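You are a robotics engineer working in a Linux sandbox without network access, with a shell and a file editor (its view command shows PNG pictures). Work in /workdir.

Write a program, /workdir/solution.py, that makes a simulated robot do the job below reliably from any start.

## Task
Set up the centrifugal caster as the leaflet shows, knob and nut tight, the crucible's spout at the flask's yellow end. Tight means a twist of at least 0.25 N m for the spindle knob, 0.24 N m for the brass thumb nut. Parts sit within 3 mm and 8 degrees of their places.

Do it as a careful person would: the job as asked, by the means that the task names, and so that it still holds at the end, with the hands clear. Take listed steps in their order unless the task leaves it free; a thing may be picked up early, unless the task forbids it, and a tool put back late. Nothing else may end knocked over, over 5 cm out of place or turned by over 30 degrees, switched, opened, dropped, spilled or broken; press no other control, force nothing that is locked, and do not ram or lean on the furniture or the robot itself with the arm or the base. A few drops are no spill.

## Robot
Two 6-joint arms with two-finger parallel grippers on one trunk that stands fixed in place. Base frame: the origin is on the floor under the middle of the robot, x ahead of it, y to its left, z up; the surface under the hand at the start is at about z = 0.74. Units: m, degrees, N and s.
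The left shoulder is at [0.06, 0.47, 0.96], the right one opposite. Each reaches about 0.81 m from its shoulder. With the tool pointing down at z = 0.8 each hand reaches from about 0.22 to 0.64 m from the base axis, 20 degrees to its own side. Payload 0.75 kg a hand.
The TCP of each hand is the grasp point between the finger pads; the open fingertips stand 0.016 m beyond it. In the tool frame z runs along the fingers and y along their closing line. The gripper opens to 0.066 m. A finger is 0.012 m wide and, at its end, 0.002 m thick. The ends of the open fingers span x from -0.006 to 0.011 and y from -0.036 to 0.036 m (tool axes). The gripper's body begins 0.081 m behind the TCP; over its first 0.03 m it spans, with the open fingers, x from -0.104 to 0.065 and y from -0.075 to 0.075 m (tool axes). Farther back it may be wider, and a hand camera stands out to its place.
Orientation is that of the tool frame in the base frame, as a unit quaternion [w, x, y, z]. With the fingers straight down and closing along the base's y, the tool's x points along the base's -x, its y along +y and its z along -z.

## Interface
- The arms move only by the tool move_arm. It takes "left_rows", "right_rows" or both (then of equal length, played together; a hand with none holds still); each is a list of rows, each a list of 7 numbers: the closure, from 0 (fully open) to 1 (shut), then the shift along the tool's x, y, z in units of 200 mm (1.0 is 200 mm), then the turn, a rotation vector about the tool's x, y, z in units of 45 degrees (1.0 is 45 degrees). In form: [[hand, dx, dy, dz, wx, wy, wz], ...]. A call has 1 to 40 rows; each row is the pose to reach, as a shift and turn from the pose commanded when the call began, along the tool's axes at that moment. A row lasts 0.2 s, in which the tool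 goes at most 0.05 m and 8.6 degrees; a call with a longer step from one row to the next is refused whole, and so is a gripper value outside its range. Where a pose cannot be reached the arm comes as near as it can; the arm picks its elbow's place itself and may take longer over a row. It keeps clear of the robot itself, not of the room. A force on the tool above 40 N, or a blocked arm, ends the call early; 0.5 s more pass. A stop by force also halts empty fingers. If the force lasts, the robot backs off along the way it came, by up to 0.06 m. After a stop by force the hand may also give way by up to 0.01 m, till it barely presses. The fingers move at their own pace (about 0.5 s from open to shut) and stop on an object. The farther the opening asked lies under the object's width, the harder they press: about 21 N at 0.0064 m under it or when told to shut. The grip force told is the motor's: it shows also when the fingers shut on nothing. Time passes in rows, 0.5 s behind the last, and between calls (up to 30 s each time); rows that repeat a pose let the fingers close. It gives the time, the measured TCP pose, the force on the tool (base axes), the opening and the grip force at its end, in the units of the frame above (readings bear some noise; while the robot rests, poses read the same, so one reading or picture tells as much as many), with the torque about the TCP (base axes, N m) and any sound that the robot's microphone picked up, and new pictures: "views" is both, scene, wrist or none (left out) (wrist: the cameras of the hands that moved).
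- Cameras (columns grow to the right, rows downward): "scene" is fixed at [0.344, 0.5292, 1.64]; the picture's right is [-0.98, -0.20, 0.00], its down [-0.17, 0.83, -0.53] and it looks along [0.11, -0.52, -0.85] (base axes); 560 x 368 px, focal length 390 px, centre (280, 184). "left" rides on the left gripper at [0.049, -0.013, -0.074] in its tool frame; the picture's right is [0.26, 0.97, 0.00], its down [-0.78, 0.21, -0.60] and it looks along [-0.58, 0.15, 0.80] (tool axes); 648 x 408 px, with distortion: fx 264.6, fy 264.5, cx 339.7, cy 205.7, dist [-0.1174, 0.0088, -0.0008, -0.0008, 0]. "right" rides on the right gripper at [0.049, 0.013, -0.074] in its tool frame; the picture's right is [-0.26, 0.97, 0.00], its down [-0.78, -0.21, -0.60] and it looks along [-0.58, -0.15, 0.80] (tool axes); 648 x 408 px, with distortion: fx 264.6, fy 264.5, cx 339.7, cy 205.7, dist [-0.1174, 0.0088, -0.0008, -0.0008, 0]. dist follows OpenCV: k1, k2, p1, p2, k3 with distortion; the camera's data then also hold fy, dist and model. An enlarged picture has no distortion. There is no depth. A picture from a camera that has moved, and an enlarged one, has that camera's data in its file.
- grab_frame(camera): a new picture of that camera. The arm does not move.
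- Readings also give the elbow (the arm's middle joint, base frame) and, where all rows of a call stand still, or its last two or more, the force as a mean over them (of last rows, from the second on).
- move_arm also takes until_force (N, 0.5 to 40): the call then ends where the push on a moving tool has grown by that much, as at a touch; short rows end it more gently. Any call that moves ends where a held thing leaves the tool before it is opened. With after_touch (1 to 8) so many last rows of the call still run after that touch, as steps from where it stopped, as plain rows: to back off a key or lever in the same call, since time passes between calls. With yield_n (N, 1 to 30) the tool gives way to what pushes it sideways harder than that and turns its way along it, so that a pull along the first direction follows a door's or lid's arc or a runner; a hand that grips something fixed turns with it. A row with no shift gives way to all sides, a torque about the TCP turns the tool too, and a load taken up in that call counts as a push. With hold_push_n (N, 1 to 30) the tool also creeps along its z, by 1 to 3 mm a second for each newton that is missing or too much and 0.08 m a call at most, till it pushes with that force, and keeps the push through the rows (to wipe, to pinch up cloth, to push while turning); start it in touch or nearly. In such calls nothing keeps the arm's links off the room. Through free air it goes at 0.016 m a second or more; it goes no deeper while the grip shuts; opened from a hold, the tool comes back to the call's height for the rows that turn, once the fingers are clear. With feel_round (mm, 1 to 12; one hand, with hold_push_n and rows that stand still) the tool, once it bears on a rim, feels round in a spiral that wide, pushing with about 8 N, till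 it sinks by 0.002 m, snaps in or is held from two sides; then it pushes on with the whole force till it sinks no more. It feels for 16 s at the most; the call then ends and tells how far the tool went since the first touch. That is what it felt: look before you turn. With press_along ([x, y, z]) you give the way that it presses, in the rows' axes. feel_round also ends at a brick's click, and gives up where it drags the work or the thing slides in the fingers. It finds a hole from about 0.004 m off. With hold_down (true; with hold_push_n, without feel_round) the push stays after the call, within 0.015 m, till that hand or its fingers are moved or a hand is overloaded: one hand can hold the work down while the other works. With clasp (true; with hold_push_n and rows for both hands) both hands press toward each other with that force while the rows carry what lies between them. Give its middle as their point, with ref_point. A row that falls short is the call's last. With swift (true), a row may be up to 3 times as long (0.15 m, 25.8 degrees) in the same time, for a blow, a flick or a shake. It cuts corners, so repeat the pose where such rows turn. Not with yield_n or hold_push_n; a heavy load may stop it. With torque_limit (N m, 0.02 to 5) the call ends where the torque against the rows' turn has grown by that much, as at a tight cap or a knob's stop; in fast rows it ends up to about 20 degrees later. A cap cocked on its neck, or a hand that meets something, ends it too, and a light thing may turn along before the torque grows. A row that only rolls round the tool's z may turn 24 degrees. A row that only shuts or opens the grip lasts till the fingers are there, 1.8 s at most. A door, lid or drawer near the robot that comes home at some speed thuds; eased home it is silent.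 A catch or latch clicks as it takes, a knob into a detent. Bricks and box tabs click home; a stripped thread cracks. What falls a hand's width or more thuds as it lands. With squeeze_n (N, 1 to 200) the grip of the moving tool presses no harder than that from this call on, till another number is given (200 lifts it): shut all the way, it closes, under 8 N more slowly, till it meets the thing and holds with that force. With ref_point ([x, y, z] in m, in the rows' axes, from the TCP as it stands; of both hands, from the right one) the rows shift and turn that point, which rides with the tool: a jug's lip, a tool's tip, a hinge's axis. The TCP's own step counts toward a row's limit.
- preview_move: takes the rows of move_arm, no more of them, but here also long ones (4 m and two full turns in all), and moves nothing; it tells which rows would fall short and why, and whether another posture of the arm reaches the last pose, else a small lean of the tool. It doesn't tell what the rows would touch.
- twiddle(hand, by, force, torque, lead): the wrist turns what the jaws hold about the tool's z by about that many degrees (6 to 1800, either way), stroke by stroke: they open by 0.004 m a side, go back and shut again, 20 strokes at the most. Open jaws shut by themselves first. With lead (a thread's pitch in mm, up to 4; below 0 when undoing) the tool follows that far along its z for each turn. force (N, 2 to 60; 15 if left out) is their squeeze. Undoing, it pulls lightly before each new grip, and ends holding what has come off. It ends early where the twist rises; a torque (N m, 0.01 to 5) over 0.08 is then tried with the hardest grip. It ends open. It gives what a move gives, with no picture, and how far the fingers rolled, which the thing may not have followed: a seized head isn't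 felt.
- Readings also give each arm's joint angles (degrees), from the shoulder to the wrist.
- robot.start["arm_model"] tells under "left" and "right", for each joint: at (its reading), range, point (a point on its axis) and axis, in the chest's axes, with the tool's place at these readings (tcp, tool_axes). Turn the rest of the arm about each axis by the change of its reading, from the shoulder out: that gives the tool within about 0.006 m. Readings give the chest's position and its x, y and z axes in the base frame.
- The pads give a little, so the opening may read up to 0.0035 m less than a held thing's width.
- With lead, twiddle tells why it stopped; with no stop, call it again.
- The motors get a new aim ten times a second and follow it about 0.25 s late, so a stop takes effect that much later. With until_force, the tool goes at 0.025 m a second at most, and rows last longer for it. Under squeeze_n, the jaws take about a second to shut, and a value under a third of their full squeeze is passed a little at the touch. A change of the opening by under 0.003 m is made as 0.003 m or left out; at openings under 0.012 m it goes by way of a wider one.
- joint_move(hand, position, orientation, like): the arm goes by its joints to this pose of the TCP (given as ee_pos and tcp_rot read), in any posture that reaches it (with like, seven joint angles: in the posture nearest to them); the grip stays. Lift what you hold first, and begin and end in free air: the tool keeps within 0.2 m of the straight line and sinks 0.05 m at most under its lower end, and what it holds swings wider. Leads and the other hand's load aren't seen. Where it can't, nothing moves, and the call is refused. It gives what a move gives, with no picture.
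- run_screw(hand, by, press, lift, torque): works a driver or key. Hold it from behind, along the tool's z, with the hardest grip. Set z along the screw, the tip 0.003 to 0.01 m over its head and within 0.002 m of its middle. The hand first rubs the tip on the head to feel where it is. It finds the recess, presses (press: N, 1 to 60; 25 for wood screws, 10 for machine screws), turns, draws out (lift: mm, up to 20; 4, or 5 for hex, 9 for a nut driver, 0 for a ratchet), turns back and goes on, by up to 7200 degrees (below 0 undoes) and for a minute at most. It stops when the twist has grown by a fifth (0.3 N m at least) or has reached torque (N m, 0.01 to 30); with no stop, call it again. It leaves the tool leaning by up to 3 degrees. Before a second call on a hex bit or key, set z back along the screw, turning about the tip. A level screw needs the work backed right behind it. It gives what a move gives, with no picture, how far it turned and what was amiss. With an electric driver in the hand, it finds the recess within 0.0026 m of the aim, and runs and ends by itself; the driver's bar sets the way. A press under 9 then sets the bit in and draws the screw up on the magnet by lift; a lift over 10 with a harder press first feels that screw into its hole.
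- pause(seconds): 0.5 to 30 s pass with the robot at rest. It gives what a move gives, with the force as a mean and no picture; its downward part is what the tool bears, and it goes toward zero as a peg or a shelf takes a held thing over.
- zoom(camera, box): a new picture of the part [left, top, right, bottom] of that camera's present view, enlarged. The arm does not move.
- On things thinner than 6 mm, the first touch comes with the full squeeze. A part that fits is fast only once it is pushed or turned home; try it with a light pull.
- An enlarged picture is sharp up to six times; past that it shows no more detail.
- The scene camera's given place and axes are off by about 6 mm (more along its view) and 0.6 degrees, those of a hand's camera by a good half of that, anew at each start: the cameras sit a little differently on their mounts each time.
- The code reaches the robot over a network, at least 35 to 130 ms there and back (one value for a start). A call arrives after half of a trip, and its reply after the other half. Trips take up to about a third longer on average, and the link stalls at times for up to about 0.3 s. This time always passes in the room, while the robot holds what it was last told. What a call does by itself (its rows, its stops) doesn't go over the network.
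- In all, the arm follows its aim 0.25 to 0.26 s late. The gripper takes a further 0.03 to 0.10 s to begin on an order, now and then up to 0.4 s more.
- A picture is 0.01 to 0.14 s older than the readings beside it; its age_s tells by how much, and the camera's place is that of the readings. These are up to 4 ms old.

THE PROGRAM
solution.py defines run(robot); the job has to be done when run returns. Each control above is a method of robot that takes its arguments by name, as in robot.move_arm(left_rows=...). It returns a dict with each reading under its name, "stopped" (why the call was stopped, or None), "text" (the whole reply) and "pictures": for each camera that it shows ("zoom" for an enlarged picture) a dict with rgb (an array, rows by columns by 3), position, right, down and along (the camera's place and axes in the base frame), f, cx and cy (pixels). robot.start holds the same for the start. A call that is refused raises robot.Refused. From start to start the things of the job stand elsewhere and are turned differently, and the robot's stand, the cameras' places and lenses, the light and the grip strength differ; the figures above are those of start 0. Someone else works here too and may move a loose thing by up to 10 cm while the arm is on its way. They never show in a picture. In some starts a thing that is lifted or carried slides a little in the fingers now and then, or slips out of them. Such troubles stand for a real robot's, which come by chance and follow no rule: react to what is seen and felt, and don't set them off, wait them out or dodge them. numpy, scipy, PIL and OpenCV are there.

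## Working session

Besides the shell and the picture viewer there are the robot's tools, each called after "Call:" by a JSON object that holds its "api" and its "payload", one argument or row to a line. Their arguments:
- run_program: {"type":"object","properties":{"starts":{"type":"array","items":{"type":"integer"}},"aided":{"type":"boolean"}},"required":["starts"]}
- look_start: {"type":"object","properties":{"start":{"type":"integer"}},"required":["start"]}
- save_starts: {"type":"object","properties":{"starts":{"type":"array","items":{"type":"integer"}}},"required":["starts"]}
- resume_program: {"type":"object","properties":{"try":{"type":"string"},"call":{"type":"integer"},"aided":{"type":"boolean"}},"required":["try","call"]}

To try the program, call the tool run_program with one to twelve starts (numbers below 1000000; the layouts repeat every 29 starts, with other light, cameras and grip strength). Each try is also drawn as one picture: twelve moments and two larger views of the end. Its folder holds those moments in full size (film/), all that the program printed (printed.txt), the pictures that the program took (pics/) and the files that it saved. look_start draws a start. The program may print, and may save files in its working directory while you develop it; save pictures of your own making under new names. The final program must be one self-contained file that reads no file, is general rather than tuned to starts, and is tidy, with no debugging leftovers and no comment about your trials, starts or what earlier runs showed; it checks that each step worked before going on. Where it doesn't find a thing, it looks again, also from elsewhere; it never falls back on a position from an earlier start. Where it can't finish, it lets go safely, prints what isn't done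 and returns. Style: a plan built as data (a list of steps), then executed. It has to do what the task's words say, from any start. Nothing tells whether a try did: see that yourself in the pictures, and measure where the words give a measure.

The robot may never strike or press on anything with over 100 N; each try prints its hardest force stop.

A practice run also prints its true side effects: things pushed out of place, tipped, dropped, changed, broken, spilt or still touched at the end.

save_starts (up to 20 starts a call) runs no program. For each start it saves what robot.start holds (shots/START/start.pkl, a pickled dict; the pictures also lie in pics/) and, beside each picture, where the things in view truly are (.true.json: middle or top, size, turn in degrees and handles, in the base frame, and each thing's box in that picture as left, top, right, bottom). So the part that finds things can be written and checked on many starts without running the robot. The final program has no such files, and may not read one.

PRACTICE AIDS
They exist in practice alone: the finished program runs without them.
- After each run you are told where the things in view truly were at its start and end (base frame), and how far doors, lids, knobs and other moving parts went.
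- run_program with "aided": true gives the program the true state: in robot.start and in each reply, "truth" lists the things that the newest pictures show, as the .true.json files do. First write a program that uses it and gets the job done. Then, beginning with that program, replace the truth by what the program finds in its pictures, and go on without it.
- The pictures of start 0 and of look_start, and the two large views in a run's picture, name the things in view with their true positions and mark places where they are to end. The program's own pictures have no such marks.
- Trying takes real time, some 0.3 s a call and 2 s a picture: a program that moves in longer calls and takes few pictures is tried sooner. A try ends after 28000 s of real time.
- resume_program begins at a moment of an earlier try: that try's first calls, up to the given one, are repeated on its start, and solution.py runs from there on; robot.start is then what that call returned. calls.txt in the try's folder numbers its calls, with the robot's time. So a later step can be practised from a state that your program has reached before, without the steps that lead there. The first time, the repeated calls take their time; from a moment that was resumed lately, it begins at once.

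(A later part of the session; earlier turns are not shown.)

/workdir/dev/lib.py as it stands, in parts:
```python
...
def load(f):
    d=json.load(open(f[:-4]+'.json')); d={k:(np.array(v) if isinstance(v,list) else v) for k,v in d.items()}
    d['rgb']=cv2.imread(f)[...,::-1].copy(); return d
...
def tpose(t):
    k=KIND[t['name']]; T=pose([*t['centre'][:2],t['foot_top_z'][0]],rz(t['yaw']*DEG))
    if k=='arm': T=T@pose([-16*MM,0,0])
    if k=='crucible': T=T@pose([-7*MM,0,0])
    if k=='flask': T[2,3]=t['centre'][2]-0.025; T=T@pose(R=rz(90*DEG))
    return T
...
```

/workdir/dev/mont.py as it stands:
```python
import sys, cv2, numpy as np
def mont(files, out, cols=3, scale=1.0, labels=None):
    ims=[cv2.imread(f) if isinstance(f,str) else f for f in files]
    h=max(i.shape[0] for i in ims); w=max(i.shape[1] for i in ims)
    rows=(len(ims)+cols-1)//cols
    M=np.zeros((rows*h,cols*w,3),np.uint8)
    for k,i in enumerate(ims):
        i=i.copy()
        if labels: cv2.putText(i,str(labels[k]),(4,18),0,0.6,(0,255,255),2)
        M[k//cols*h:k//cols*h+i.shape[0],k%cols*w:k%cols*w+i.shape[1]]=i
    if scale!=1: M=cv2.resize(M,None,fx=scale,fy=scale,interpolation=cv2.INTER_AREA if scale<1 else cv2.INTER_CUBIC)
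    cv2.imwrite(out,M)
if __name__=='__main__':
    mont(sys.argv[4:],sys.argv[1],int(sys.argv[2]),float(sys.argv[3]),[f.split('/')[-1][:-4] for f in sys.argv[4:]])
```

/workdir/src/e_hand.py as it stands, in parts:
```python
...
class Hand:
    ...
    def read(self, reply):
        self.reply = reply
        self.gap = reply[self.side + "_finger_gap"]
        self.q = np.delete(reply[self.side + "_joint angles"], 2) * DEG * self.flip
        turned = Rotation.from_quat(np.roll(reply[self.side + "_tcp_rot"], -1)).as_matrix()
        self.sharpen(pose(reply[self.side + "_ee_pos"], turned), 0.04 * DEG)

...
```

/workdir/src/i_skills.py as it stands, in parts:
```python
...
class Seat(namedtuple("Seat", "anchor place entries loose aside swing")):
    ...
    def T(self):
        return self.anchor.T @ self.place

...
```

View /workdir/dev/a.png

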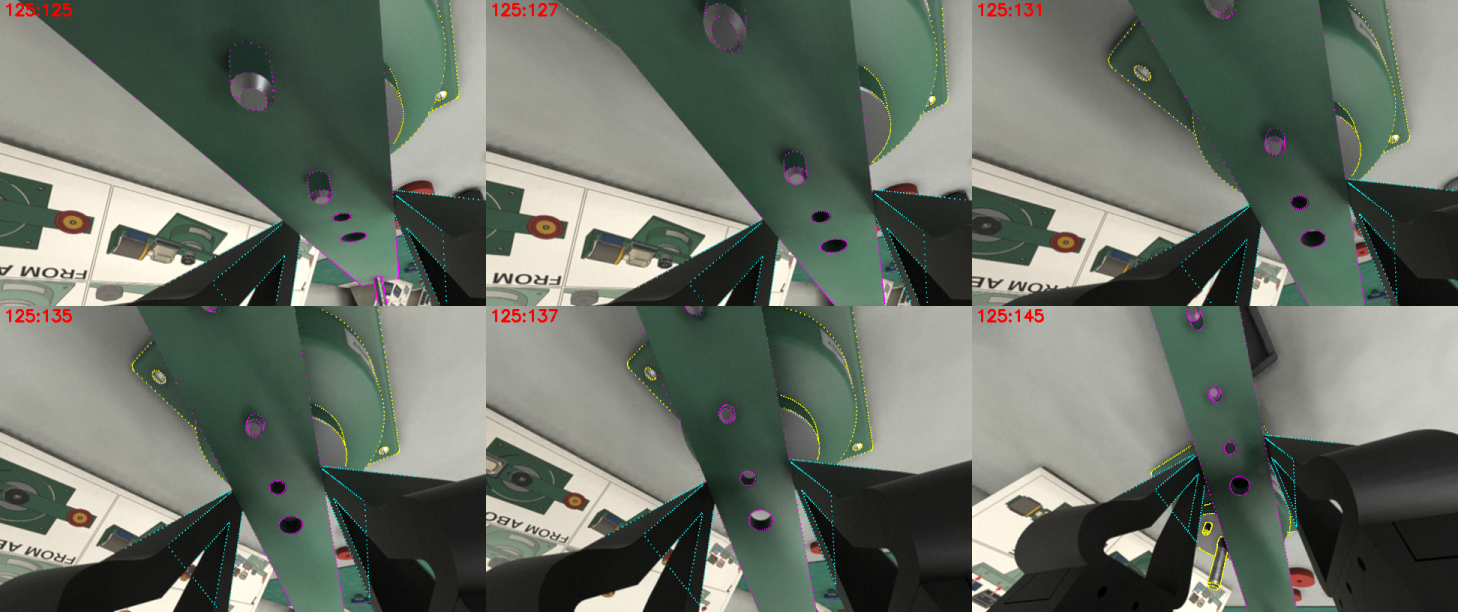

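```bash
cd /workdir; cat dev/lib.py | head -80; grep -n "TRUTH\|base" runs/050_start125/log.txt | head -5 | cut -c1-300; cat dev/full.py | head -120
```

```text
import glob,json,pickle,sys,os,time
sys.path.insert(0,'/workdir/dev')
from mont import mont
for _f in sorted(glob.glob('/workdir/src/*.py')): exec(compile(open(_f).read(),_f,'exec'),globals())
np.set_printoptions(precision=4,suppress=True,linewidth=180)
def load(f):
    d=json.load(open(f[:-4]+'.json')); d={k:(np.array(v) if isinstance(v,list) else v) for k,v in d.items()}
    d['rgb']=cv2.imread(f)[...,::-1].copy(); return d
def draw(pic,carrier,bodies,screens=(),s=2,gain=1.4):
    im=cv2.resize(np.clip(pic.rgb[...,::-1]*float(gain),0,255).astype(np.uint8),None,fx=s,fy=s,interpolation=cv2.INTER_CUBIC)
    cols=[(0,255,255),(255,0,255),(255,255,0),(0,128,255),(0,255,0)]
    for k,b in enumerate(bodies):
        _,uv,_=outline(pic,carrier,b,list(bodies)+list(screens),900)
        for u,v in (uv+.5)*s-.5: cv2.circle(im,(int(u*16),int(v*16)),12 if s>1 else 6,cols[k%5],-1,cv2.LINE_AA if s>1 else 8,4)
    return im
def backproj(d,uv,z):
    C=camera_pose(d); uv=np.array(uv,float); r=np.c_[(uv-[d['cx'],d['cy']])/d['f'],np.ones(len(uv))]@C[:3,:3].T
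    return C[:3,3]+r*((z-C[2,3])/r[:,2])[:,None]
def runlog(run):
    L=pickle.load(open(f'/workdir/runs/{run}/log.pkl','rb')); fs=sorted(glob.glob(f'/workdir/runs/{run}/pics/*_zoom.png'),key=lambda f:int(f.split('/')[-1].split('_')[0])); k=0; last=L[0][2]
    for n,a,r in L:
        if 'left_ee_pos' in r: last=r
        if n=='zoom': r['file']=fs[k]; r['last']=last; k+=1
    return L
def rpose(r,h): return pose(r[h+'_ee_pos'],Rotation.from_quat(r[h+'_tcp_rot'],scalar_first=True).as_matrix())
def plot(series,title='',w=520,h=380,xl=None,yl=None,line=False):
    im=np.full((h,w,3),255,np.uint8); X=np.concatenate([np.ravel(s[0]) for s in series]);Y=np.concatenate([np.ravel(s[1]) for s in series])
    xl=xl or (X.min(),X.max()+1e-9); yl=yl or (Y.min(),Y.max()+1e-9)
    f=lambda x,y:(int(40+(x-xl[0])/(xl[1]-xl[0])*(w-50)),int(h-20-(y-yl[0])/(yl[1]-yl[0])*(h-40)))
    def ticks(a,b):
        s=10**np.floor(np.log10((b-a)/4)); s*=max(k for k in (1,2,5) if k*s<=(b-a)/4*1.001); return np.arange(np.ceil(a/s),np.floor(b/s)+1)*s
    for x in ticks(*xl): cv2.line(im,f(x,yl[0]),f(x,yl[1]),(220,220,220)); cv2.putText(im,'%g'%round(x,6),(f(x,0)[0]-10,h-5),0,0.4,(0,0,0))
    for y in ticks(*yl): cv2.line(im,f(xl[0],y),f(xl[1],y),(220,220,220)); cv2.putText(im,'%g'%round(y,6),(2,f(0,y)[1]+4),0,0.4,(0,0,0))
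    cols=[(200,0,0),(0,0,220),(0,150,0),(0,150,220),(180,0,180),(150,150,0),(0,0,0),(120,120,120)]
    for k,(x,y) in enumerate(series):
        P=[f(a,b) for a,b in zip(x,y)]
        for p in P: cv2.circle(im,p,2,cols[k%8],-1)
        if line and P: cv2.polylines(im,[np.array(P)],False,cols[k%8])
    cv2.putText(im,title,(45,14),0,0.5,(0,0,0)); return im
def runlog(run):
    L=pickle.load(open(f'/workdir/runs/{run}/log.pkl','rb')); last=L[0][2]
    fs=sorted([f for f in glob.glob(f'/workdir/runs/{run}/pics/*.png') if not os.path.basename(f).startswith('000_')],key=lambda f:int(f.split('/')[-1].split('_')[0])); k=0
    for c in last['pictures']: last['pictures'][c]['rgb']=np.zeros((408,648,3),np.uint8)
    for n,a,r in L:
        if 'left_ee_pos' in r: last=r
        if n in ('zoom','grab_frame'): r['file']=fs[k]; r['last']=last; k+=1
    return L
from types import SimpleNamespace as NS
KIND={'caster arm':'arm','spindle collar':'collar','large counterweight':'large weight','small counterweight':'small weight','crucible carriage':'carriage','crucible':'crucible','flask cradle':'cradle','plaster flask':'flask','spindle knob':'knob','brass thumb nut':'nut'}
def tpose(t):
    k=KIND[t['name']]; T=pose([*t['centre'][:2],t['foot_top_z'][0]],rz(t['yaw']*DEG))
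    if k=='arm': T=T@pose([-16*MM,0,0])
    if k=='crucible': T=T@pose([-7*MM,0,0])
    if k=='flask': T[2,3]=t['centre'][2]-0.025; T=T@pose(R=rz(90*DEG))
    return T
def state(run,call):
    class Up(pickle.Unpickler):
        def persistent_load(s,p): return globals().get(p[1]) if p[0]=='g' else KINDS[p[1]] if p[0]=='k' else KINDS[p[1]].shape
    P=Up(open(f'/workdir/runs/{run}/state_{call}.pkl','rb')).load()
    for h in P.hands: h.__dict__.setdefault('offset_sums',0.1*np.eye(6,7))
    return P
7:  14 l pic8 base ok=True sup 0.71/500 tool moved rel. (-12.6 -12.8 4.2)(-4.6 4.5 2.1)
10:  19 r pic11 base ok=True sup 0.81/500 tool moved rel. (-14.6 -12.3 -0.9)(-2.4 -3.7 0.4)
11:== DONE locate base: call 19 t=30.1
15:  33 l pic22 base ok=True sup 0.88/493 tool moved rel. (-1.5 -7.3 2.5)(0.0 1.0 -0.0)
17:  37 l pic25 base ok=True sup 0.70/500 tool moved rel. (0.0 -0.8 -0.1)(-0.0 -0.3 0.1)
@_wrap(Fitter,'inspect')
def _(old,P,h,part,seat,*a):
    old(P,h,part,seat,*a); m=between(seat.T,part.T); print(f'  INSPECT {part.name} miss {f1(m[:3],1e3)}{f1(m[3:],1/DEG)} sup {part.support:.2f} true {R.tr(part.name)}')
@_wrap(Fitter,'swing')
def _(old,P,h,part,g,a,b):
    t=old(P,h,part,g,a,b); print(f'  {R.n} swing {(b-a)/DEG:.0f} M {t} gap {h.gap*1e3:.1f}'); return t
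@_wrap(Fitter,'grab')
def _(old,P,part,m):
    G=m.grasp.G; s=f"TAKE {part.name} {m.hand.side[0]} cost {m.cost:.1f} w{m.grasp.width*1e3:.0f} lean {np.arcsin(-G[2,0])/DEG:.0f} cant {np.arcsin(G[2,1])/DEG:.0f} slant {m.grasp.slant} at {f1(part.T[:3,3],1e3)} to {f1(m.goal[:3,3],1e3)}"
    print(s); return old(P,part,m)
@_wrap(Job,'recover')
def _(old,P):
    keep(P,'RECOVER'); return old(P)
for _n in ('locate','find','make_room_for','fit','square','tighten'):
    @_wrap(Job,_n)
    def _(old,P,task):
        try: return old(P,task)
        except (Trouble,R.Refused) as e:
            print(f'[{R.n}] {task.action} {task.part}: {str(e)[:90]}',file=R.out); R.troubles+=1
            if R.troubles>MAXTROUBLE: raise RuntimeError('too many troubles')
            raise
MAXTROUBLE=14; RESUME=None; LAST=99
def main(R):
    R.troubles=0; t0=time.time()
    if RESUME: P=restore(*RESUME[:2])
    else: P=Job(R); P.k=0
    if RESUME and len(RESUME)>2: P.recover()
    while P.k<min(LAST,len(PLAN)):
        task=PLAN[P.k]
        if not P.carry_out(task): break
        P.k+=1; keep(P,f'DONE {task.action} {task.part}')
    P.withdraw(); print(f'steps {P.k}/{len(PLAN)} calls {R.n} pics {R.npic} t={R.time:.0f} real {time.time()-t0:.0f} cpu {time.process_time():.0f}',file=R.out)
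```

```bash
cd /workdir; cat src/h_grasp.py
```

```text
# ------------------------------------------------------------------ choosing grasps

# Where the fingers take a part, in its own frame (mm, degrees): the place of the pads, the headings that
# they may lean toward, the part's width there, the least height of a fingertip, the opening to come with,
# the cants to choose from, and a cost.
Pinch = namedtuple("Pinch", "at headings width tip opening cants cost")
LEVEL, CANTED = (0,), (0, -7, 7)
PINCHES = {
    "arm": [Pinch((24, 0, 0), (0, 180), 40, 1, 54, (0, -4, 4, -8, 8), 0)],
    "collar": [Pinch((0, 0, 0), (0,), 32, 1.5, 52, LEVEL, 0)],
    "knob": [Pinch((0, 0, 0), (22.5,), 41, 5, 58, LEVEL, 0)],
    "large weight": [Pinch((0, 0, 0), (0,), 52, 1.5, 66, LEVEL, 0)],
    "small weight": [Pinch((0, 0, 0), (0,), 40, 1.5, 58, LEVEL, 0)],
    "nut": [Pinch((0, 0, 0), (15,), 30.5, 3, 48, LEVEL, 0)],
    "carriage": [Pinch((0, 0, 0), (0,), 49.6, 2, 66, CANTED, 0),
                 Pinch((29.6, 0, 0), (90, -90), 4.3, 10, 15, LEVEL, 1.5)],
    "cradle": [Pinch((0, 0, 0), (0,), 56, 5, 66, CANTED, 0), Pinch((0, 14, 0), (90, -90), 40, 2, 50, LEVEL, 0.5)],
    "crucible": [Pinch((2, 0, 20), (0, 180), 38, 12, 56, CANTED, 0)]
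    + [Pinch((0.6, 14.5 * side, 17), (-90 * side,), 52.6, 11, 66, LEVEL, 2) for side in (-1, 1)],
    "flask": [Pinch((0, 0, 22), (0, 180), 50, 8, 66, (0, -8, 8, -16, 16, -22, 22), 0)],
}
PINCHES.update({name: [Pinch(apply(lying(fall), np.array(fall.at) * MM) / MM, (0, 180), fall.width, 3,
                             min(66, fall.width + 18), LEVEL, 0)] for name, fall in FALLS.items()})
# For sliding alone: the arm by its end plate or its rod, a disc with the shut fingertips in its hole.
DRAGS = {name: [Pinch((0.8, 0, 0), (0,), 0, KINDS[name].shape.corners[:, 2].max() / MM - 3.5, 0, CANTED, 2)]
         for name in ("collar", "knob", "large weight", "small weight", "nut")}
DRAGS["arm"] = [Pinch((179.5, 0, 0), (90, -90), 5, 22, 24, LEVEL, 2),
                Pinch((-120, 0, 0), (0, 90, 180, -90), 8, 20, 26, LEVEL, 2)]
PAD = np.array([3.5, 0, 10]) * MM
TO_EDGE = 0.275  # from the caster's spindle to the front of the bench that it is bolted to
LEANS = np.arange(-24, 49, 4) * DEG
Grasp = namedtuple("Grasp", "G width opening cost slant")
Move = namedtuple("Move", "cost hand grasp goal")
NO_MOVE = Move(np.inf, None, None, None)


def grasp_for(pinch, heading, lean, cant=0.0):
    """G is the tool's pose in the part's frame."""
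    R = tool_turn(heading, lean, cant)
    tips = oblong(-1.3, 8.7, -pinch.opening / 2, pinch.opening / 2, 15) @ R.T
    at = np.maximum(pinch.at - R @ PAD / MM, (-np.inf, -np.inf, pinch.tip - tips[:, 2].min()))
    cost = pinch.cost + ((lean / DEG - 10) / 30) ** 2 + 1.5 * (cant / DEG / max(*pinch.cants, 1)) ** 2
    return Grasp(pose(at * MM, R), pinch.width * MM, pinch.opening * MM, cost, 0.0)


@lru_cache(None)
def grasps(name, sliding):
    def clear(grasp):
        skin, jaws = apply(inv(grasp.G), shape.skin), jaws_shape(round(release_opening(grasp) / MM))
        return min(GRIPPER.distance(skin), shape.distance(apply(grasp.G, GRIPPER.skin))) > 4 * MM \
            and (jaws.distance(skin) > MM or not grasp.width)

    shape, pinches = KINDS[name].shape, PINCHES[name] + DRAGS.get(name, []) * sliding
    return list(filter(clear, (grasp_for(pinch, heading * DEG, lean, cant * DEG) for pinch in pinches
                               for heading, lean, cant in product(pinch.headings, LEANS, pinch.cants)
                               if pinch.width or lean > 22 * DEG)))


def release_opening(grasp):
    return min(grasp.opening, grasp.width + 0.01)


def backed(T, grasp, height):
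    """The tool's pose at this height on its way to a part at T: straight onto it, or slanting under the arm."""
    tool, up = T @ grasp.G, T[:3, 2] if tilt_of(T) < 45 * DEG else UP
    return pose(height * up + min(height, 0.06) * grasp.slant * unit(tool[:3, 0] * (1, 1, 0))) @ tool


def strain_at(hand, grasp, T, lift=0.04, load=0.0, taking=False):
    """The strain with a part at T and above it. The heavy arm may be tipped a little on its way onto the spindle."""
    on_bench = T[2, 3] < BENCH + 0.03
    for angle in np.arange(0, -13, -2.5) if load > HEAVY and not (taking or on_bench) else (0,):
        tool = hand.tipped(T @ grasp.G, T[:3, 3], angle * DEG) if angle else T @ grasp.G
        strain = hand.strain(tool, load, taking and on_bench)
        if strain < np.inf:
            strain = max(strain, hand.strain(raised(tool, lift), load))
        if strain < np.inf:
            break
    return strain - angle


def stances(hand, part, grasp, T, taking, lift=0.04, below=np.inf):
    """The poses like T in which the hand reaches the part with this grasp, by their cost."""
    count = min(part.kind.symmetry, 24)
    alike = [T @ pose(R=rz(2 * np.pi * k / count)) for k in range(count)]
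    costs = [(strain_at(hand, grasp, A, lift, part.load, taking), A) for A in alike]
    return sorted((stance for stance in costs if stance[0] < below), key=itemgetter(0))


def crowding(place, hand, part, grasp, T, taking):
    """The cost of tight room and a blocked view on the way to a part at T; infinite where there is no way."""
    fingers, body, lifting = 1.0, 1.0, taking and T[2, 3] < BENCH + 0.03
    if lifting and part.propped and \
            apply(T @ grasp.G, jaws_shape(round(grasp.opening / MM)).corners)[:, 2].min() < BENCH + MM:
        return np.inf
    overlap = max(0, -place.gap_around(T, part.shape, part)) if lifting else 0
    for height in (0.001 if taking else 0.004, *np.arange(0.02, max(0.07, BENCH + 0.13 - T[2, 3]), 0.02)):
        tool = backed(T, grasp, height)
        fingers, body = np.minimum((fingers, body), place.clearance(
            hand, tool, grasp.opening if taking else release_opening(grasp), part))
        if lifting and height > 0.01:
            fingers = min(fingers, place.gap_around(tool @ inv(grasp.G), part.shape, part) + overlap + 2 * MM)
        if fingers < 0.5 * MM or body < 3 * MM:
            return np.inf
    hidden = 0.0
    if place.rotor:
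        on_arm, (x, y, z) = inv(place.rotor.T) @ T, 0.7 * part.shape.corners.max(0)
        eye = (on_arm @ grasp.G @ hand.mount)[:3, 3]
        hidden = place.rotor.shape.hides(eye, apply(on_arm, oblong(-x, x, -y, y, z)), 0).mean()
    return max(0, 2 - body / 0.008) ** 2 + max(0, 1.25 - fingers / 0.004) ** 2 + 6 * hidden ** 2


def roomiest(place, hand, part, grasp, options, taking):
    """Of these stances the cheapest: its cost, the part's pose and the grasp, made slanting or narrow if need be."""
    best = np.inf, None, grasp
    slants = (0, 0.6, 1.4) if taking and place.rotor else (0,)
    openings = [grasp.opening] + [release_opening(grasp)] * (taking and release_opening(grasp) < grasp.opening)
    for (cost, T), slant, (narrow, opening) in product(options, slants, enumerate(openings)):
        if cost + slant + narrow < best[0]:
            varied = grasp._replace(slant=slant, opening=opening)
            cost += slant + narrow + crowding(place, hand, part, varied, T, taking)
            best = min(best, (cost, T, varied), key=itemgetter(0))
    return best


def moves(place, part, start, goal, lift=0.04):
    """The ways to take a part from `start` to `goal` in one grasp, cheapest first. Either may be None."""
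    def estimates(hand, grasp):
        """Ever closer lower bounds of the cost, and with the last one the move."""
        cost = grasp.cost + place.misgrasps[part.name, hand, grasp.width]
        yield cost, None
        ends = [(0, None)] if goal is None else stances(hand, part, grasp, goal, False, lift)
        begins = ends and ([(0, None)] if start is None else stances(hand, part, grasp, start, True))
        yield cost + (0.5 * begins[0][0] + ends[0][0] if begins else np.inf), None
        putting, end, _ = (0, None, None) if goal is None else roomiest(place, hand, part, grasp, ends, False)
        yield cost + putting + 0.5 * begins[0][0], None
        taking, begin, grasp = (0, None, grasp) if start is None else roomiest(place, hand, part, grasp, begins, True)
        alike = np.eye(4) if begin is None else inv(start) @ begin
        cost += putting + 0.5 * taking
        yield cost, Move(cost, hand, grasp._replace(G=alike @ grasp.G), None if goal is None else end @ inv(alike))

    queue = [(0, number, None, estimates(*choice))
             for number, choice in enumerate(product(place.hands, grasps(part.name, part.sliding)))]
    while queue and queue[0][0] < np.inf:
        _, number, move, further = heappop(queue)
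        if move:
            yield move
        else:
            cost, move = next(further)
            heappush(queue, (cost, number, move, further))


def free_poses(place, part):
    """Poses on the open bench, clear of the things, the arm's place and the bench's edge, each with a cost."""
    taken = np.ones(GRID.shape[:2], np.uint8)
    for thing in [thing for thing in place.things() if thing is not part] + [Body("arm", place.base.T)]:
        cells = (apply(thing.T, thing.shape.corners)[:, 1::-1] - GRID[0, 0, ::-1]) / CELL
        cv2.fillConvexPoly(taken, cv2.convexHull(cells.astype(np.int32)), 0)
    room = cv2.distanceTransform(taken, cv2.DIST_L2, 5) * CELL
    x, y = place.base.T[:2, 3]
    room[(GRID[..., 0] < max(0.2, x - TO_EDGE + 0.01)) | (GRID[..., 0] > x + 0.07) | (abs(GRID[..., 1] - y) > 0.36)] = 0
    yaws = np.arange(0, 2 * np.pi / part.kind.symmetry - 0.01, np.pi / (12 if part.name == "arm" else 6))
    poses = []
    for spot, yaw in product(GRID[::8, ::10][room[::8, ::10] > 0.03], yaws):
        T = pose((*spot, BENCH), rz(yaw))
        cells = ((apply(T, part.shape.skin)[:, :2] - GRID[0, 0]) / CELL).astype(int)
        least = room[tuple(np.clip(cells, 0, np.array(room.shape) - 1).T)].min()
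        brink = max(0, x - TO_EDGE + 0.11 - spot[0])
        if least > 8 * MM and brink < 0.06:
            poses.append(((max(0, 0.04 - least) / 0.02) ** 2 + (brink / 0.03) ** 2 + 2 * norm(spot - part.T[:2, 3]), T))
    return poses


def best_move(place, part, start, goal, lift=0.04):
    return next(moves(place, part, start, goal, lift), NO_MOVE)


def pickups(place, part, most=24):
    return list(islice(moves(place, part, part.T, None), most))


def stopover(place, part, firsts, then=NO_MOVE, toward=None):
    """The best move, with one of the `firsts` grasps, to a free place: one where the move `then` can begin,
    or one that is nearer to the hand `toward`."""
    options = free_poses(place, part) if firsts else []
    if toward:
        options = [(cost + 20 * abs(norm(T[:2, 3] - toward.shoulder[:2]) - 0.45), T) for cost, T in options
                   if norm((T - part.T)[:3, 3]) > 0.04]
    elif part.name == "flask" and place.rest:
        options = [(cost + 2, T) for cost, T in options]
        options += [(0, raised(place.rest.T @ pose(R=rz(a)), FLASK_ON_REST)) for a in (0, np.pi)]
    best = NO_MOVE
    for cost, T in sorted(options, key=itemgetter(0)):
        if then.hand and cost < best.cost:
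            stands = stances(then.hand, part, then.grasp, T, True, below=best.cost - cost)
            cost += roomiest(place, then.hand, part, then.grasp, stands, True)[0]
        for taking, hand, grasp, _ in firsts:
            extra = cost + taking - firsts[0].cost
            if extra < best.cost:
                stands = [(strain, A) for strain, A in stances(hand, part, grasp, T, False, below=best.cost - extra)
                          if hand.gets_to(A @ grasp.G)]
                putting, end, _ = roomiest(place, hand, part, grasp, stands, False)
                best = min(best, Move(extra + putting - 0.3, hand, grasp, end), key=itemgetter(0))
    return best


def slide_for(place, part):
    """The move that slides a part over the bench toward the shoulder, away from the trunk and from other things."""
    def awkward(T):
        at = apply(T, middle)
        reach = norm(at[:2] - hand.shoulder[:2])
        return max(reach, 0.5) + 2 * max(0, 0.29 - at[0]) - place.gap_around(T, part.shape, part)

    def clear(T):
        x, y, _ = T[:3, 3] - place.base.T[:3, 3]
        return (x > 0.06 - TO_EDGE or T[0, 3] > part.T[0, 3]) and (abs(y) < 0.3 or y * (T - part.T)[1, 3] < 0) \
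            and place.gap_around(T, part.shape, part) > least \
            and strain_at(hand, grasp, T) + crowding(place, hand, part, grasp, T, False) < np.inf

    part.sliding, middle = True, np.array(PINCHES[part.name][0].at) * MM
    firsts, best = pickups(place, part), NO_MOVE
    part.sliding, least = False, min(8 * MM, place.gap_around(part.T, part.shape, part) - MM)
    for (cost, hand, grasp, _), way, spin in product(firsts[::6], np.arange(16) * np.pi / 8, (0, -2, 2, -4, 4)):
        pivot, last = (part.T @ grasp.G)[:3, 3], awkward(part.T)
        arm = (pivot - apply(part.T, middle)) * (1, 1, 0)
        trail = np.cross(arm, rz(way)[:, 0])[2] / (arm @ arm + 0.008) + spin * (norm(arm) < 0.05)
        for distance in np.arange(1, 10) * 0.012:
            T = pose(pivot + rz(way)[:, 0] * distance, rz(trail * distance)) @ pose(-pivot) @ part.T
            if awkward(T) > last - 2 * MM or not clear(T):
                break
            last = awkward(T)
            best = min(best, Move(0.2 * cost + 0.1 * abs(spin) + 100 * last, hand, grasp, T), key=itemgetter(0))
    return best
```

```bash
cd /workdir/dev; cat > t100.py <<'E'
from lib import *
import re
for run in sorted(glob.glob('/workdir/runs/04[0-9]_start*')+glob.glob('/workdir/runs/050_start*')):
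    if not os.path.exists(run+'/log.txt') or not os.path.exists(run+'/log.pkl'): continue
    name=run.split('/')[-1]
    L=pickle.load(open(run+'/log.pkl','rb'))
    lines=open(run+'/log.txt').read().split('\n')
    a=[i for i,l in enumerate(lines) if 'DONE make room' in l]; b=[i for i,l in enumerate(lines) if 'DONE fit arm' in l]
    if not a: continue
    seg=lines[a[0]:(b[0] if b else len(lines))]
    rubs=[int(l.split()[0]) for l in seg if re.match(r'\s*\d+ [lr] .*rub ',l)]
    base=None
    for n,aa,r in L:
        for t in r.get('truth',[]) or []:
            if 'centrifugal' in t['name'] or t['name'] in('caster','caster base'): base=t
    if base is None:
        print(name,set(t['name'] for t in L[0][2].get('truth',[]))); continue
    def armat(c):
        for k in range(c,0,-1):
            for t in L[k][2].get('truth',[]) or []:
                if t['name']=='caster arm': return t,k
    out=[]
    for c in rubs[:5]:
        t,k=armat(c); T=tpose(t); t2,k2=armat(c+1)
        d=(T[:2,3]-np.array(base['centre'][:2]))*1e3
        out.append(f"{c}:({d[0]:.0f},{d[1]:.0f}) z{t['centre'][2]*1e3:.0f}->{t2['centre'][2]*1e3:.0f} t{t2.get('tilt',0)}")
    print(name,len(rubs),' | '.join(out))
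E
python3 t100.py 2>&1 | cut -c1-220
```

```text
042_start100 {'small counterweight', 'large counterweight', 'spindle knob', 'caster arm', 'blue wax ring', 'crucible carriage', 'crucible', 'brass thumb nut', 'flask cradle', 'plaster flask', 'pink wax ring', 'green wax 
042_start101 {'small counterweight', 'large counterweight', 'spindle knob', 'caster arm', 'crucible carriage', 'crucible', 'brass thumb nut', 'flask cradle', 'plaster flask', 'pink wax ring', 'green wax ring', 'spindle c
042_start102 {'small counterweight', 'large counterweight', 'spindle knob', 'caster arm', 'crucible carriage', 'crucible', 'brass thumb nut', 'flask cradle', 'plaster flask', 'spindle collar'}
042_start103 {'small counterweight', 'large counterweight', 'spindle knob', 'caster arm', 'crucible carriage', 'crucible', 'brass thumb nut', 'flask cradle', 'plaster flask', 'spindle collar', 'leaflet', 'flask rest'}
042_start104 {'small counterweight', 'large counterweight', 'spindle knob', 'caster arm', 'crucible carriage', 'crucible', 'brass thumb nut', 'flask cradle', 'plaster flask', 'pink wax ring', 'green wax ring', 'spindle c
042_start105 {'small counterweight', 'large counterweight', 'spindle knob', 'caster arm', 'crucible carriage', 'crucible', 'brass thumb nut', 'flask cradle', 'plaster flask', 'pink wax ring', 'green wax ring', 'spindle c
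042_start107 {'small counterweight', 'large counterweight', 'spindle knob', 'caster arm', 'crucible carriage', 'crucible', 'brass thumb nut', 'flask cradle', 'plaster flask', 'pink wax ring', 'green wax ring', 'spindle c
042_start94 {'small counterweight', 'large counterweight', 'spindle knob', 'caster arm', 'crucible carriage', 'crucible', 'brass thumb nut', 'flask cradle', 'plaster flask', 'pink wax ring', 'green wax ring', 'spindle co
042_start95 {'small counterweight', 'large counterweight', 'spindle knob', 'caster arm', 'crucible carriage', 'crucible', 'brass thumb nut', 'flask cradle', 'plaster flask', 'pink wax ring', 'spindle collar'}
042_start96 {'small counterweight', 'large counterweight', 'spindle knob', 'caster arm', 'crucible carriage', 'crucible', 'brass thumb nut', 'flask cradle', 'plaster flask', 'spindle collar'}
042_start98 {'small counterweight', 'large counterweight', 'spindle knob', 'caster arm', 'crucible carriage', 'crucible', 'brass thumb nut', 'flask cradle', 'plaster flask', 'spindle collar', 'flask rest'}
042_start99 {'small counterweight', 'large counterweight', 'spindle knob', 'caster arm', 'crucible carriage', 'crucible', 'brass thumb nut', 'flask cradle', 'plaster flask', 'pink wax ring', 'green wax ring', 'spindle co
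047_start113 {'small counterweight', 'large counterweight', 'spindle knob', 'caster arm', 'crucible carriage', 'crucible', 'brass thumb nut', 'flask cradle', 'plaster flask', 'pink wax ring', 'green wax ring', 'spindle c
047_start115 {'small counterweight', 'large counterweight', 'spindle knob', 'caster arm', 'crucible carriage', 'crucible', 'brass thumb nut', 'flask cradle', 'plaster flask', 'pink wax ring', 'green wax ring', 'spindle c
047_start117 {'small counterweight', 'large counterweight', 'spindle knob', 'caster arm', 'crucible carriage', 'crucible', 'brass thumb nut', 'flask cradle', 'plaster flask', 'spindle collar'}
047_start118 {'small counterweight', 'large counterweight', 'spindle knob', 'caster arm', 'crucible carriage', 'crucible', 'brass thumb nut', 'flask cradle', 'plaster flask', 'pink wax ring', 'green wax ring', 'spindle c
047_start119 {'small counterweight', 'large counterweight', 'spindle knob', 'caster arm', 'crucible carriage', 'crucible', 'brass thumb nut', 'flask cradle', 'plaster flask', 'pink wax ring', 'spindle collar', 'flask res
047_start120 {'small counterweight', 'large counterweight', 'spindle knob', 'caster arm', 'crucible carriage', 'crucible', 'brass thumb nut', 'flask cradle', 'plaster flask', 'pink wax ring', 'spindle collar', 'leaflet',
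047_start121 {'small counterweight', 'large counterweight', 'spindle knob', 'caster arm', 'crucible carriage', 'crucible', 'brass thumb nut', 'flask cradle', 'plaster flask', 'pink wax ring', 'green wax ring', 'spindle c
047_start122 {'small counterweight', 'large counterweight', 'spindle knob', 'caster arm', 'crucible carriage', 'crucible', 'brass thumb nut', 'flask cradle', 'plaster flask', 'pink wax ring', 'green wax ring', 'spindle c
050_start123 {'small counterweight', 'large counterweight', 'spindle knob', 'caster arm', 'crucible carriage', 'crucible', 'brass thumb nut', 'flask cradle', 'plaster flask', 'pink wax ring', 'spindle collar', 'flask res
050_start124 {'small counterweight', 'large counterweight', 'spindle knob', 'caster arm', 'crucible carriage', 'crucible', 'brass thumb nut', 'flask cradle', 'plaster flask', 'pink wax ring', 'spindle collar'}
050_start125 {'small counterweight', 'large counterweight', 'spindle knob', 'caster arm', 'crucible carriage', 'crucible', 'brass thumb nut', 'flask cradle', 'plaster flask', 'pink wax ring', 'spindle collar'}
050_start127 {'small counterweight', 'large counterweight', 'spindle knob', 'caster arm', 'crucible carriage', 'crucible', 'brass thumb nut', 'flask cradle', 'plaster flask', 'pink wax ring', 'spindle collar', 'flask res
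050_start128 {'small counterweight', 'large counterweight', 'spindle knob', 'caster arm', 'crucible carriage', 'crucible', 'brass thumb nut', 'flask cradle', 'plaster flask', 'spindle collar', 'flask rest'}
050_start129 {'small counterweight', 'large counterweight', 'spindle knob', 'caster arm', 'crucible carriage', 'crucible', 'brass thumb nut', 'flask cradle', 'plaster flask', 'pink wax ring', 'spindle collar', 'flask res
050_start130 {'small counterweight', 'large counterweight', 'spindle knob', 'caster arm', 'crucible carriage', 'crucible', 'brass thumb nut', 'flask cradle', 'plaster flask', 'pink wax ring', 'green wax ring', 'spindle c
050_start131 {'small counterweight', 'large counterweight', 'spindle knob', 'caster arm', 'crucible carriage', 'crucible', 'brass thumb nut', 'flask cradle', 'plaster flask', 'pink wax ring', 'green wax ring', 'spindle c
050_start132 {'small counterweight', 'large counterweight', 'spindle knob', 'caster arm', 'crucible carriage', 'crucible', 'brass thumb nut', 'flask cradle', 'plaster flask', 'pink wax ring', 'green wax ring', 'spindle c
050_start133 {'small counterweight', 'large counterweight', 'spindle knob', 'caster arm', 'crucible carriage', 'crucible', 'brass thumb nut', 'flask cradle', 'plaster flask', 'pink wax ring', 'green wax ring', 'spindle c
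050_start134 {'small counterweight', 'large counterweight', 'spindle knob', 'caster arm', 'crucible carriage', 'crucible', 'brass thumb nut', 'flask cradle', 'plaster flask', 'pink wax ring', 'green wax ring', 'spindle c
050_start135 {'small counterweight', 'large counterweight', 'spindle knob', 'caster arm', 'crucible carriage', 'crucible', 'brass thumb nut', 'flask cradle', 'plaster flask', 'pink wax ring', 'spindle collar', 'flask res
```

```bash
cd /workdir/dev; cat > t100.py <<'E'
from lib import *
import re
spind={}
for run in sorted(glob.glob('/workdir/runs/04[0-9]_start*')+glob.glob('/workdir/runs/03[5-9]_start*')+glob.glob('/workdir/runs/050_start*')):
    if not os.path.exists(run+'/log.txt') or not os.path.exists(run+'/log.pkl'): continue
    name=run.split('/')[-1]; lay=int(name.split('start')[1])%29
    lines=open(run+'/log.txt').read().split('\n')
    a=[i for i,l in enumerate(lines) if 'DONE make room' in l]; b=[i for i,l in enumerate(lines) if 'DONE fit arm' in l]
    if not a: continue
    L=pickle.load(open(run+'/log.pkl','rb'))
    seg=lines[a[0]:(b[0] if b else len(lines))]
    rubs=[int(l.split()[0]) for l in seg if re.match(r'\s*\d+ [lr] .*rub ',l)]
    take=[l for l in seg if l.startswith('TAKE arm')]
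    def at(c,nm='caster arm'):
        for k in range(min(c,len(L)-1),0,-1):
            for t in L[k][2].get('truth',[]) or []:
                if t['name']==nm: return t,k
    if b: spind[lay]=tpose(at(9999)[0])[:2,3]
    if lay not in spind: continue
    out=[]
    for c in rubs[:6]:
        t,k=at(c); T=tpose(t); t2,k2=at(c+1)
        d=(T[:2,3]-spind[lay])*1e3
        if t['centre'][2]>0.86: out.append(f"{c}:({d[0]:.0f},{d[1]:.0f}) {t['centre'][2]*1e3:.0f}->{t2['centre'][2]*1e3:.0f} t{t.get('tilt',0):.0f}>{t2.get('tilt',0):.0f}")
    print(name,lay,(spind[lay]*1e3).round(),take[-1][9:40],' | '.join(out))
E
python3 t100.py 2>&1 | cut -c1-230
```

```text
035_start77 19 [605.   5.] r cost 14.0 w40 lean 47 cant -8 96:(-3,2) 862->862 t6>6
035_start82 24 [455. -95.] r cost 0.7 w40 lean 4 cant 0 sl 94:(0,1) 867->867 t1>1
035_start83 25 [505.  55.] l cost 3.2 w40 lean 28 cant 4 s 122:(-1,-2) 867->867 t5>5
035_start84 26 [556.  55.] l cost 5.9 w40 lean 40 cant 4 s 88:(-3,-1) 868->867 t4>4
035_start85 27 [555.  55.] l cost 5.8 w40 lean 36 cant 0 s 124:(0,-0) 868->868 t1>1
035_start86 28 [505. 155.] l cost 1.2 w40 lean 8 cant 0 sl 138:(0,0) 865->865 t1>1
035_start87 0 [555.  55.] l cost 5.6 w40 lean 40 cant 0 s 70:(-0,1) 867->867 t1>1
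035_start88 1 [505. -95.] r cost 1.4 w40 lean 8 cant 0 sl 185:(0,-1) 865->865 t1>1
035_start89 2 [505.   5.] r cost 3.8 w40 lean 24 cant -4  98:(1,-2) 867->867 t3>3
035_start91 4 [455.   5.] r cost 1.7 w40 lean 20 cant -0  98:(1,0) 867->867 t1>1
038_start106 19 [605.   5.] r cost 13.7 w40 lean 47 cant -8 107:(-0,-1) 864->864 t2>2
038_start126 10 [605.  55.] l cost 12.4 w40 lean 47 cant 8  129:(-2,2) 866->866 t7>7
038_start77 19 [605.   5.] r cost 13.6 w40 lean 47 cant -8 103:(-2,0) 864->865 t4>4
038_start83 25 [505.  55.] l cost 3.2 w40 lean 28 cant 4 s 121:(0,0) 868->868 t3>3 | 123:(0,1) 863->863 t3>3
038_start85 27 [555.  55.] l cost 6.2 w40 lean 40 cant 0 s 114:(-0,-1) 868->868 t2>2 | 116:(1,-2) 864->864 t2>2
038_start87 0 [556.  55.] l cost 5.6 w40 lean 40 cant 0 s 68:(-2,1) 866->866 t1>1
038_start88 1 [505. -95.] r cost 1.4 w40 lean 8 cant 0 sl 150:(0,0) 866->866 t1>1 | 152:(1,0) 861->861 t1>1
038_start89 2 [505.   5.] r cost 3.7 w40 lean 24 cant -4  91:(0,-0) 867->867 t2>2
038_start90 3 [555.   5.] r cost 6.5 w40 lean 44 cant -4  109:(-4,-5) 869->869 t11>11 | 113:(-1,-2) 866->866 t1>1
038_start92 5 [455.   5.] l cost 5.8 w40 lean 32 cant -8  63:(3,-4) 869->869 t8>8
038_start93 6 [455.  55.] l cost 1.9 w40 lean 20 cant 0 s 102:(0,0) 868->868 t1>1 | 104:(0,-1) 863->863 t2>2
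038_start97 10 [606.  55.] l cost 19.0 w40 lean 48 cant -0 126:(1,-5) 870->869 t8>8 | 128:(-2,-0) 872->871 t3>3
042_start100 13 [505.  55.] l cost 3.3 w40 lean 24 cant 4 s 103:(-1,0) 866->866 t2>2
042_start101 14 [505. -45.] r cost 2.1 w40 lean 24 cant 0 s 91:(0,-0) 868->868 t1>1 | 93:(-1,-0) 862->862 t2>2
042_start102 15 [505. -45.] r cost 2.4 w40 lean 20 cant 0 s 99:(-1,-1) 867->867 t1>1 | 101:(-1,-0) 861->861 t2>2
042_start103 16 [455. -95.] r cost 1.1 w40 lean 12 cant 0 s 117:(-1,-1) 867->867 t2>2
042_start104 17 [555.  55.] l cost 5.8 w40 lean 40 cant 4 s 172:(1,-3) 871->871 t4>4 | 176:(-0,1) 867->867 t4>4
042_start105 18 [455.   5.] r cost 2.6 w40 lean 16 cant -4  89:(-1,0) 868->868 t1>1 | 91:(0,-1) 862->862 t2>2
042_start107 20 [556.  55.] l cost 6.0 w40 lean 36 cant 4 s 97:(-2,-0) 871->871 t2>2 | 99:(-3,1) 866->866 t1>1
042_start94 7 [505. 105.] l cost 2.0 w40 lean 20 cant 0 s 66:(0,-1) 867->867 t2>2 | 68:(-1,1) 861->861 t2>2
042_start95 8 [505.  55.] l cost 3.0 w40 lean 28 cant 0 s 114:(-1,-0) 867->867 t1>1
042_start96 9 [555.   5.] r cost 6.5 w40 lean 44 cant -4  136:(-2,-4) 870->870 t10>10 | 140:(-1,-1) 869->868 t1>1 | 142:(-2,-1) 863->863 t2>2
042_start98 11 [555.   5.] r cost 5.3 w40 lean 40 cant -4  148:(1,-2) 867->867 t1>1
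042_start99 12 [506.  55.] l cost 3.4 w40 lean 28 cant 0 s 101:(-0,-0) 869->869 t1>1 | 103:(-1,-0) 865->865 t1>1
047_start113 26 [555.  55.] l cost 5.8 w40 lean 40 cant 4 s 106:(1,-2) 872->872 t5>5 | 110:(-1,3) 870->870 t6>6 | 112:(-2,1) 865->865 t7>7
047_start115 28 [505. 155.] l cost 1.3 w40 lean 8 cant 0 sl 94:(0,1) 868->868 t1>1 | 96:(0,0) 863->863 t2>2
047_start117 1 [505. -95.] r cost 1.3 w40 lean 8 cant 0 sl 152:(0,-1) 867->867 t1>1
047_start118 2 [505.   5.] r cost 3.7 w40 lean 24 cant -4  95:(1,-1) 867->866 t1>1
047_start119 3 [554.   5.] r cost 6.6 w40 lean 44 cant -4  
047_start120 4 [456.   5.] r cost 1.7 w40 lean 20 cant 0 s 103:(-1,-1) 867->867 t1>1
047_start121 5 [455.   5.] r cost 2.4 w40 lean 24 cant 0 s 88:(0,-1) 866->866 t2>2
047_start122 6 [455.  55.] l cost 1.9 w40 lean 20 cant 0 s 94:(-1,0) 867->867 t1>1 | 96:(-1,1) 861->861 t2>2
050_start123 7 [505. 105.] l cost 2.0 w40 lean 20 cant 0 s 63:(-1,1) 868->868 t1>1 | 65:(-1,1) 861->861 t1>1
050_start124 8 [505.  55.] l cost 3.0 w40 lean 28 cant 0 s 120:(0,-1) 867->867 t1>1
050_start125 9 [555.   5.] r cost 6.3 w40 lean 40 cant -4  126:(-1,-4) 872->872 t13>13 | 130:(-2,-7) 869->869 t15>15 | 134:(-5,-7) 862->862 t17>17 | 136:(-6,-10) 865->865 t29>29 | 140:(-38,-40) 868->869 t26>27
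050_start127 11 [555.   5.] r cost 5.3 w40 lean 40 cant -4  164:(-0,0) 867->867 t1>1
050_start128 12 [505.  55.] l cost 3.4 w40 lean 28 cant 0 s 98:(-0,-0) 869->869 t1>1 | 100:(-0,-0) 863->863 t2>2
050_start129 13 [506.  55.] l cost 3.3 w40 lean 24 cant 4 s 106:(-2,0) 867->867 t3>3 | 108:(-3,1) 861->861 t3>3
050_start130 14 [505. -45.] r cost 2.1 w40 lean 24 cant 0 s 103:(0,-0) 867->867 t1>1 | 105:(-0,-1) 861->861 t2>2
050_start131 15 [505. -45.] r cost 2.4 w40 lean 20 cant 0 s 107:(0,-0) 868->868 t1>1 | 109:(0,-1) 862->862 t2>2
050_start132 16 [455. -95.] r cost 1.1 w40 lean 12 cant 0 s 105:(0,-2) 866->866 t2>2
050_start133 17 [555.  54.] l cost 5.8 w40 lean 40 cant 4 s 152:(-0,-2) 871->871 t4>4 | 156:(-1,2) 869->869 t5>5 | 158:(-1,2) 864->864 t5>5
050_start134 18 [455.   5.] r cost 2.2 w40 lean 20 cant 0 s 105:(-2,-3) 866->866 t4>4
050_start135 19 [605.   5.] r cost 14.1 w40 lean 47 cant -8 112:(-3,-4) 868->868 t6>6
```

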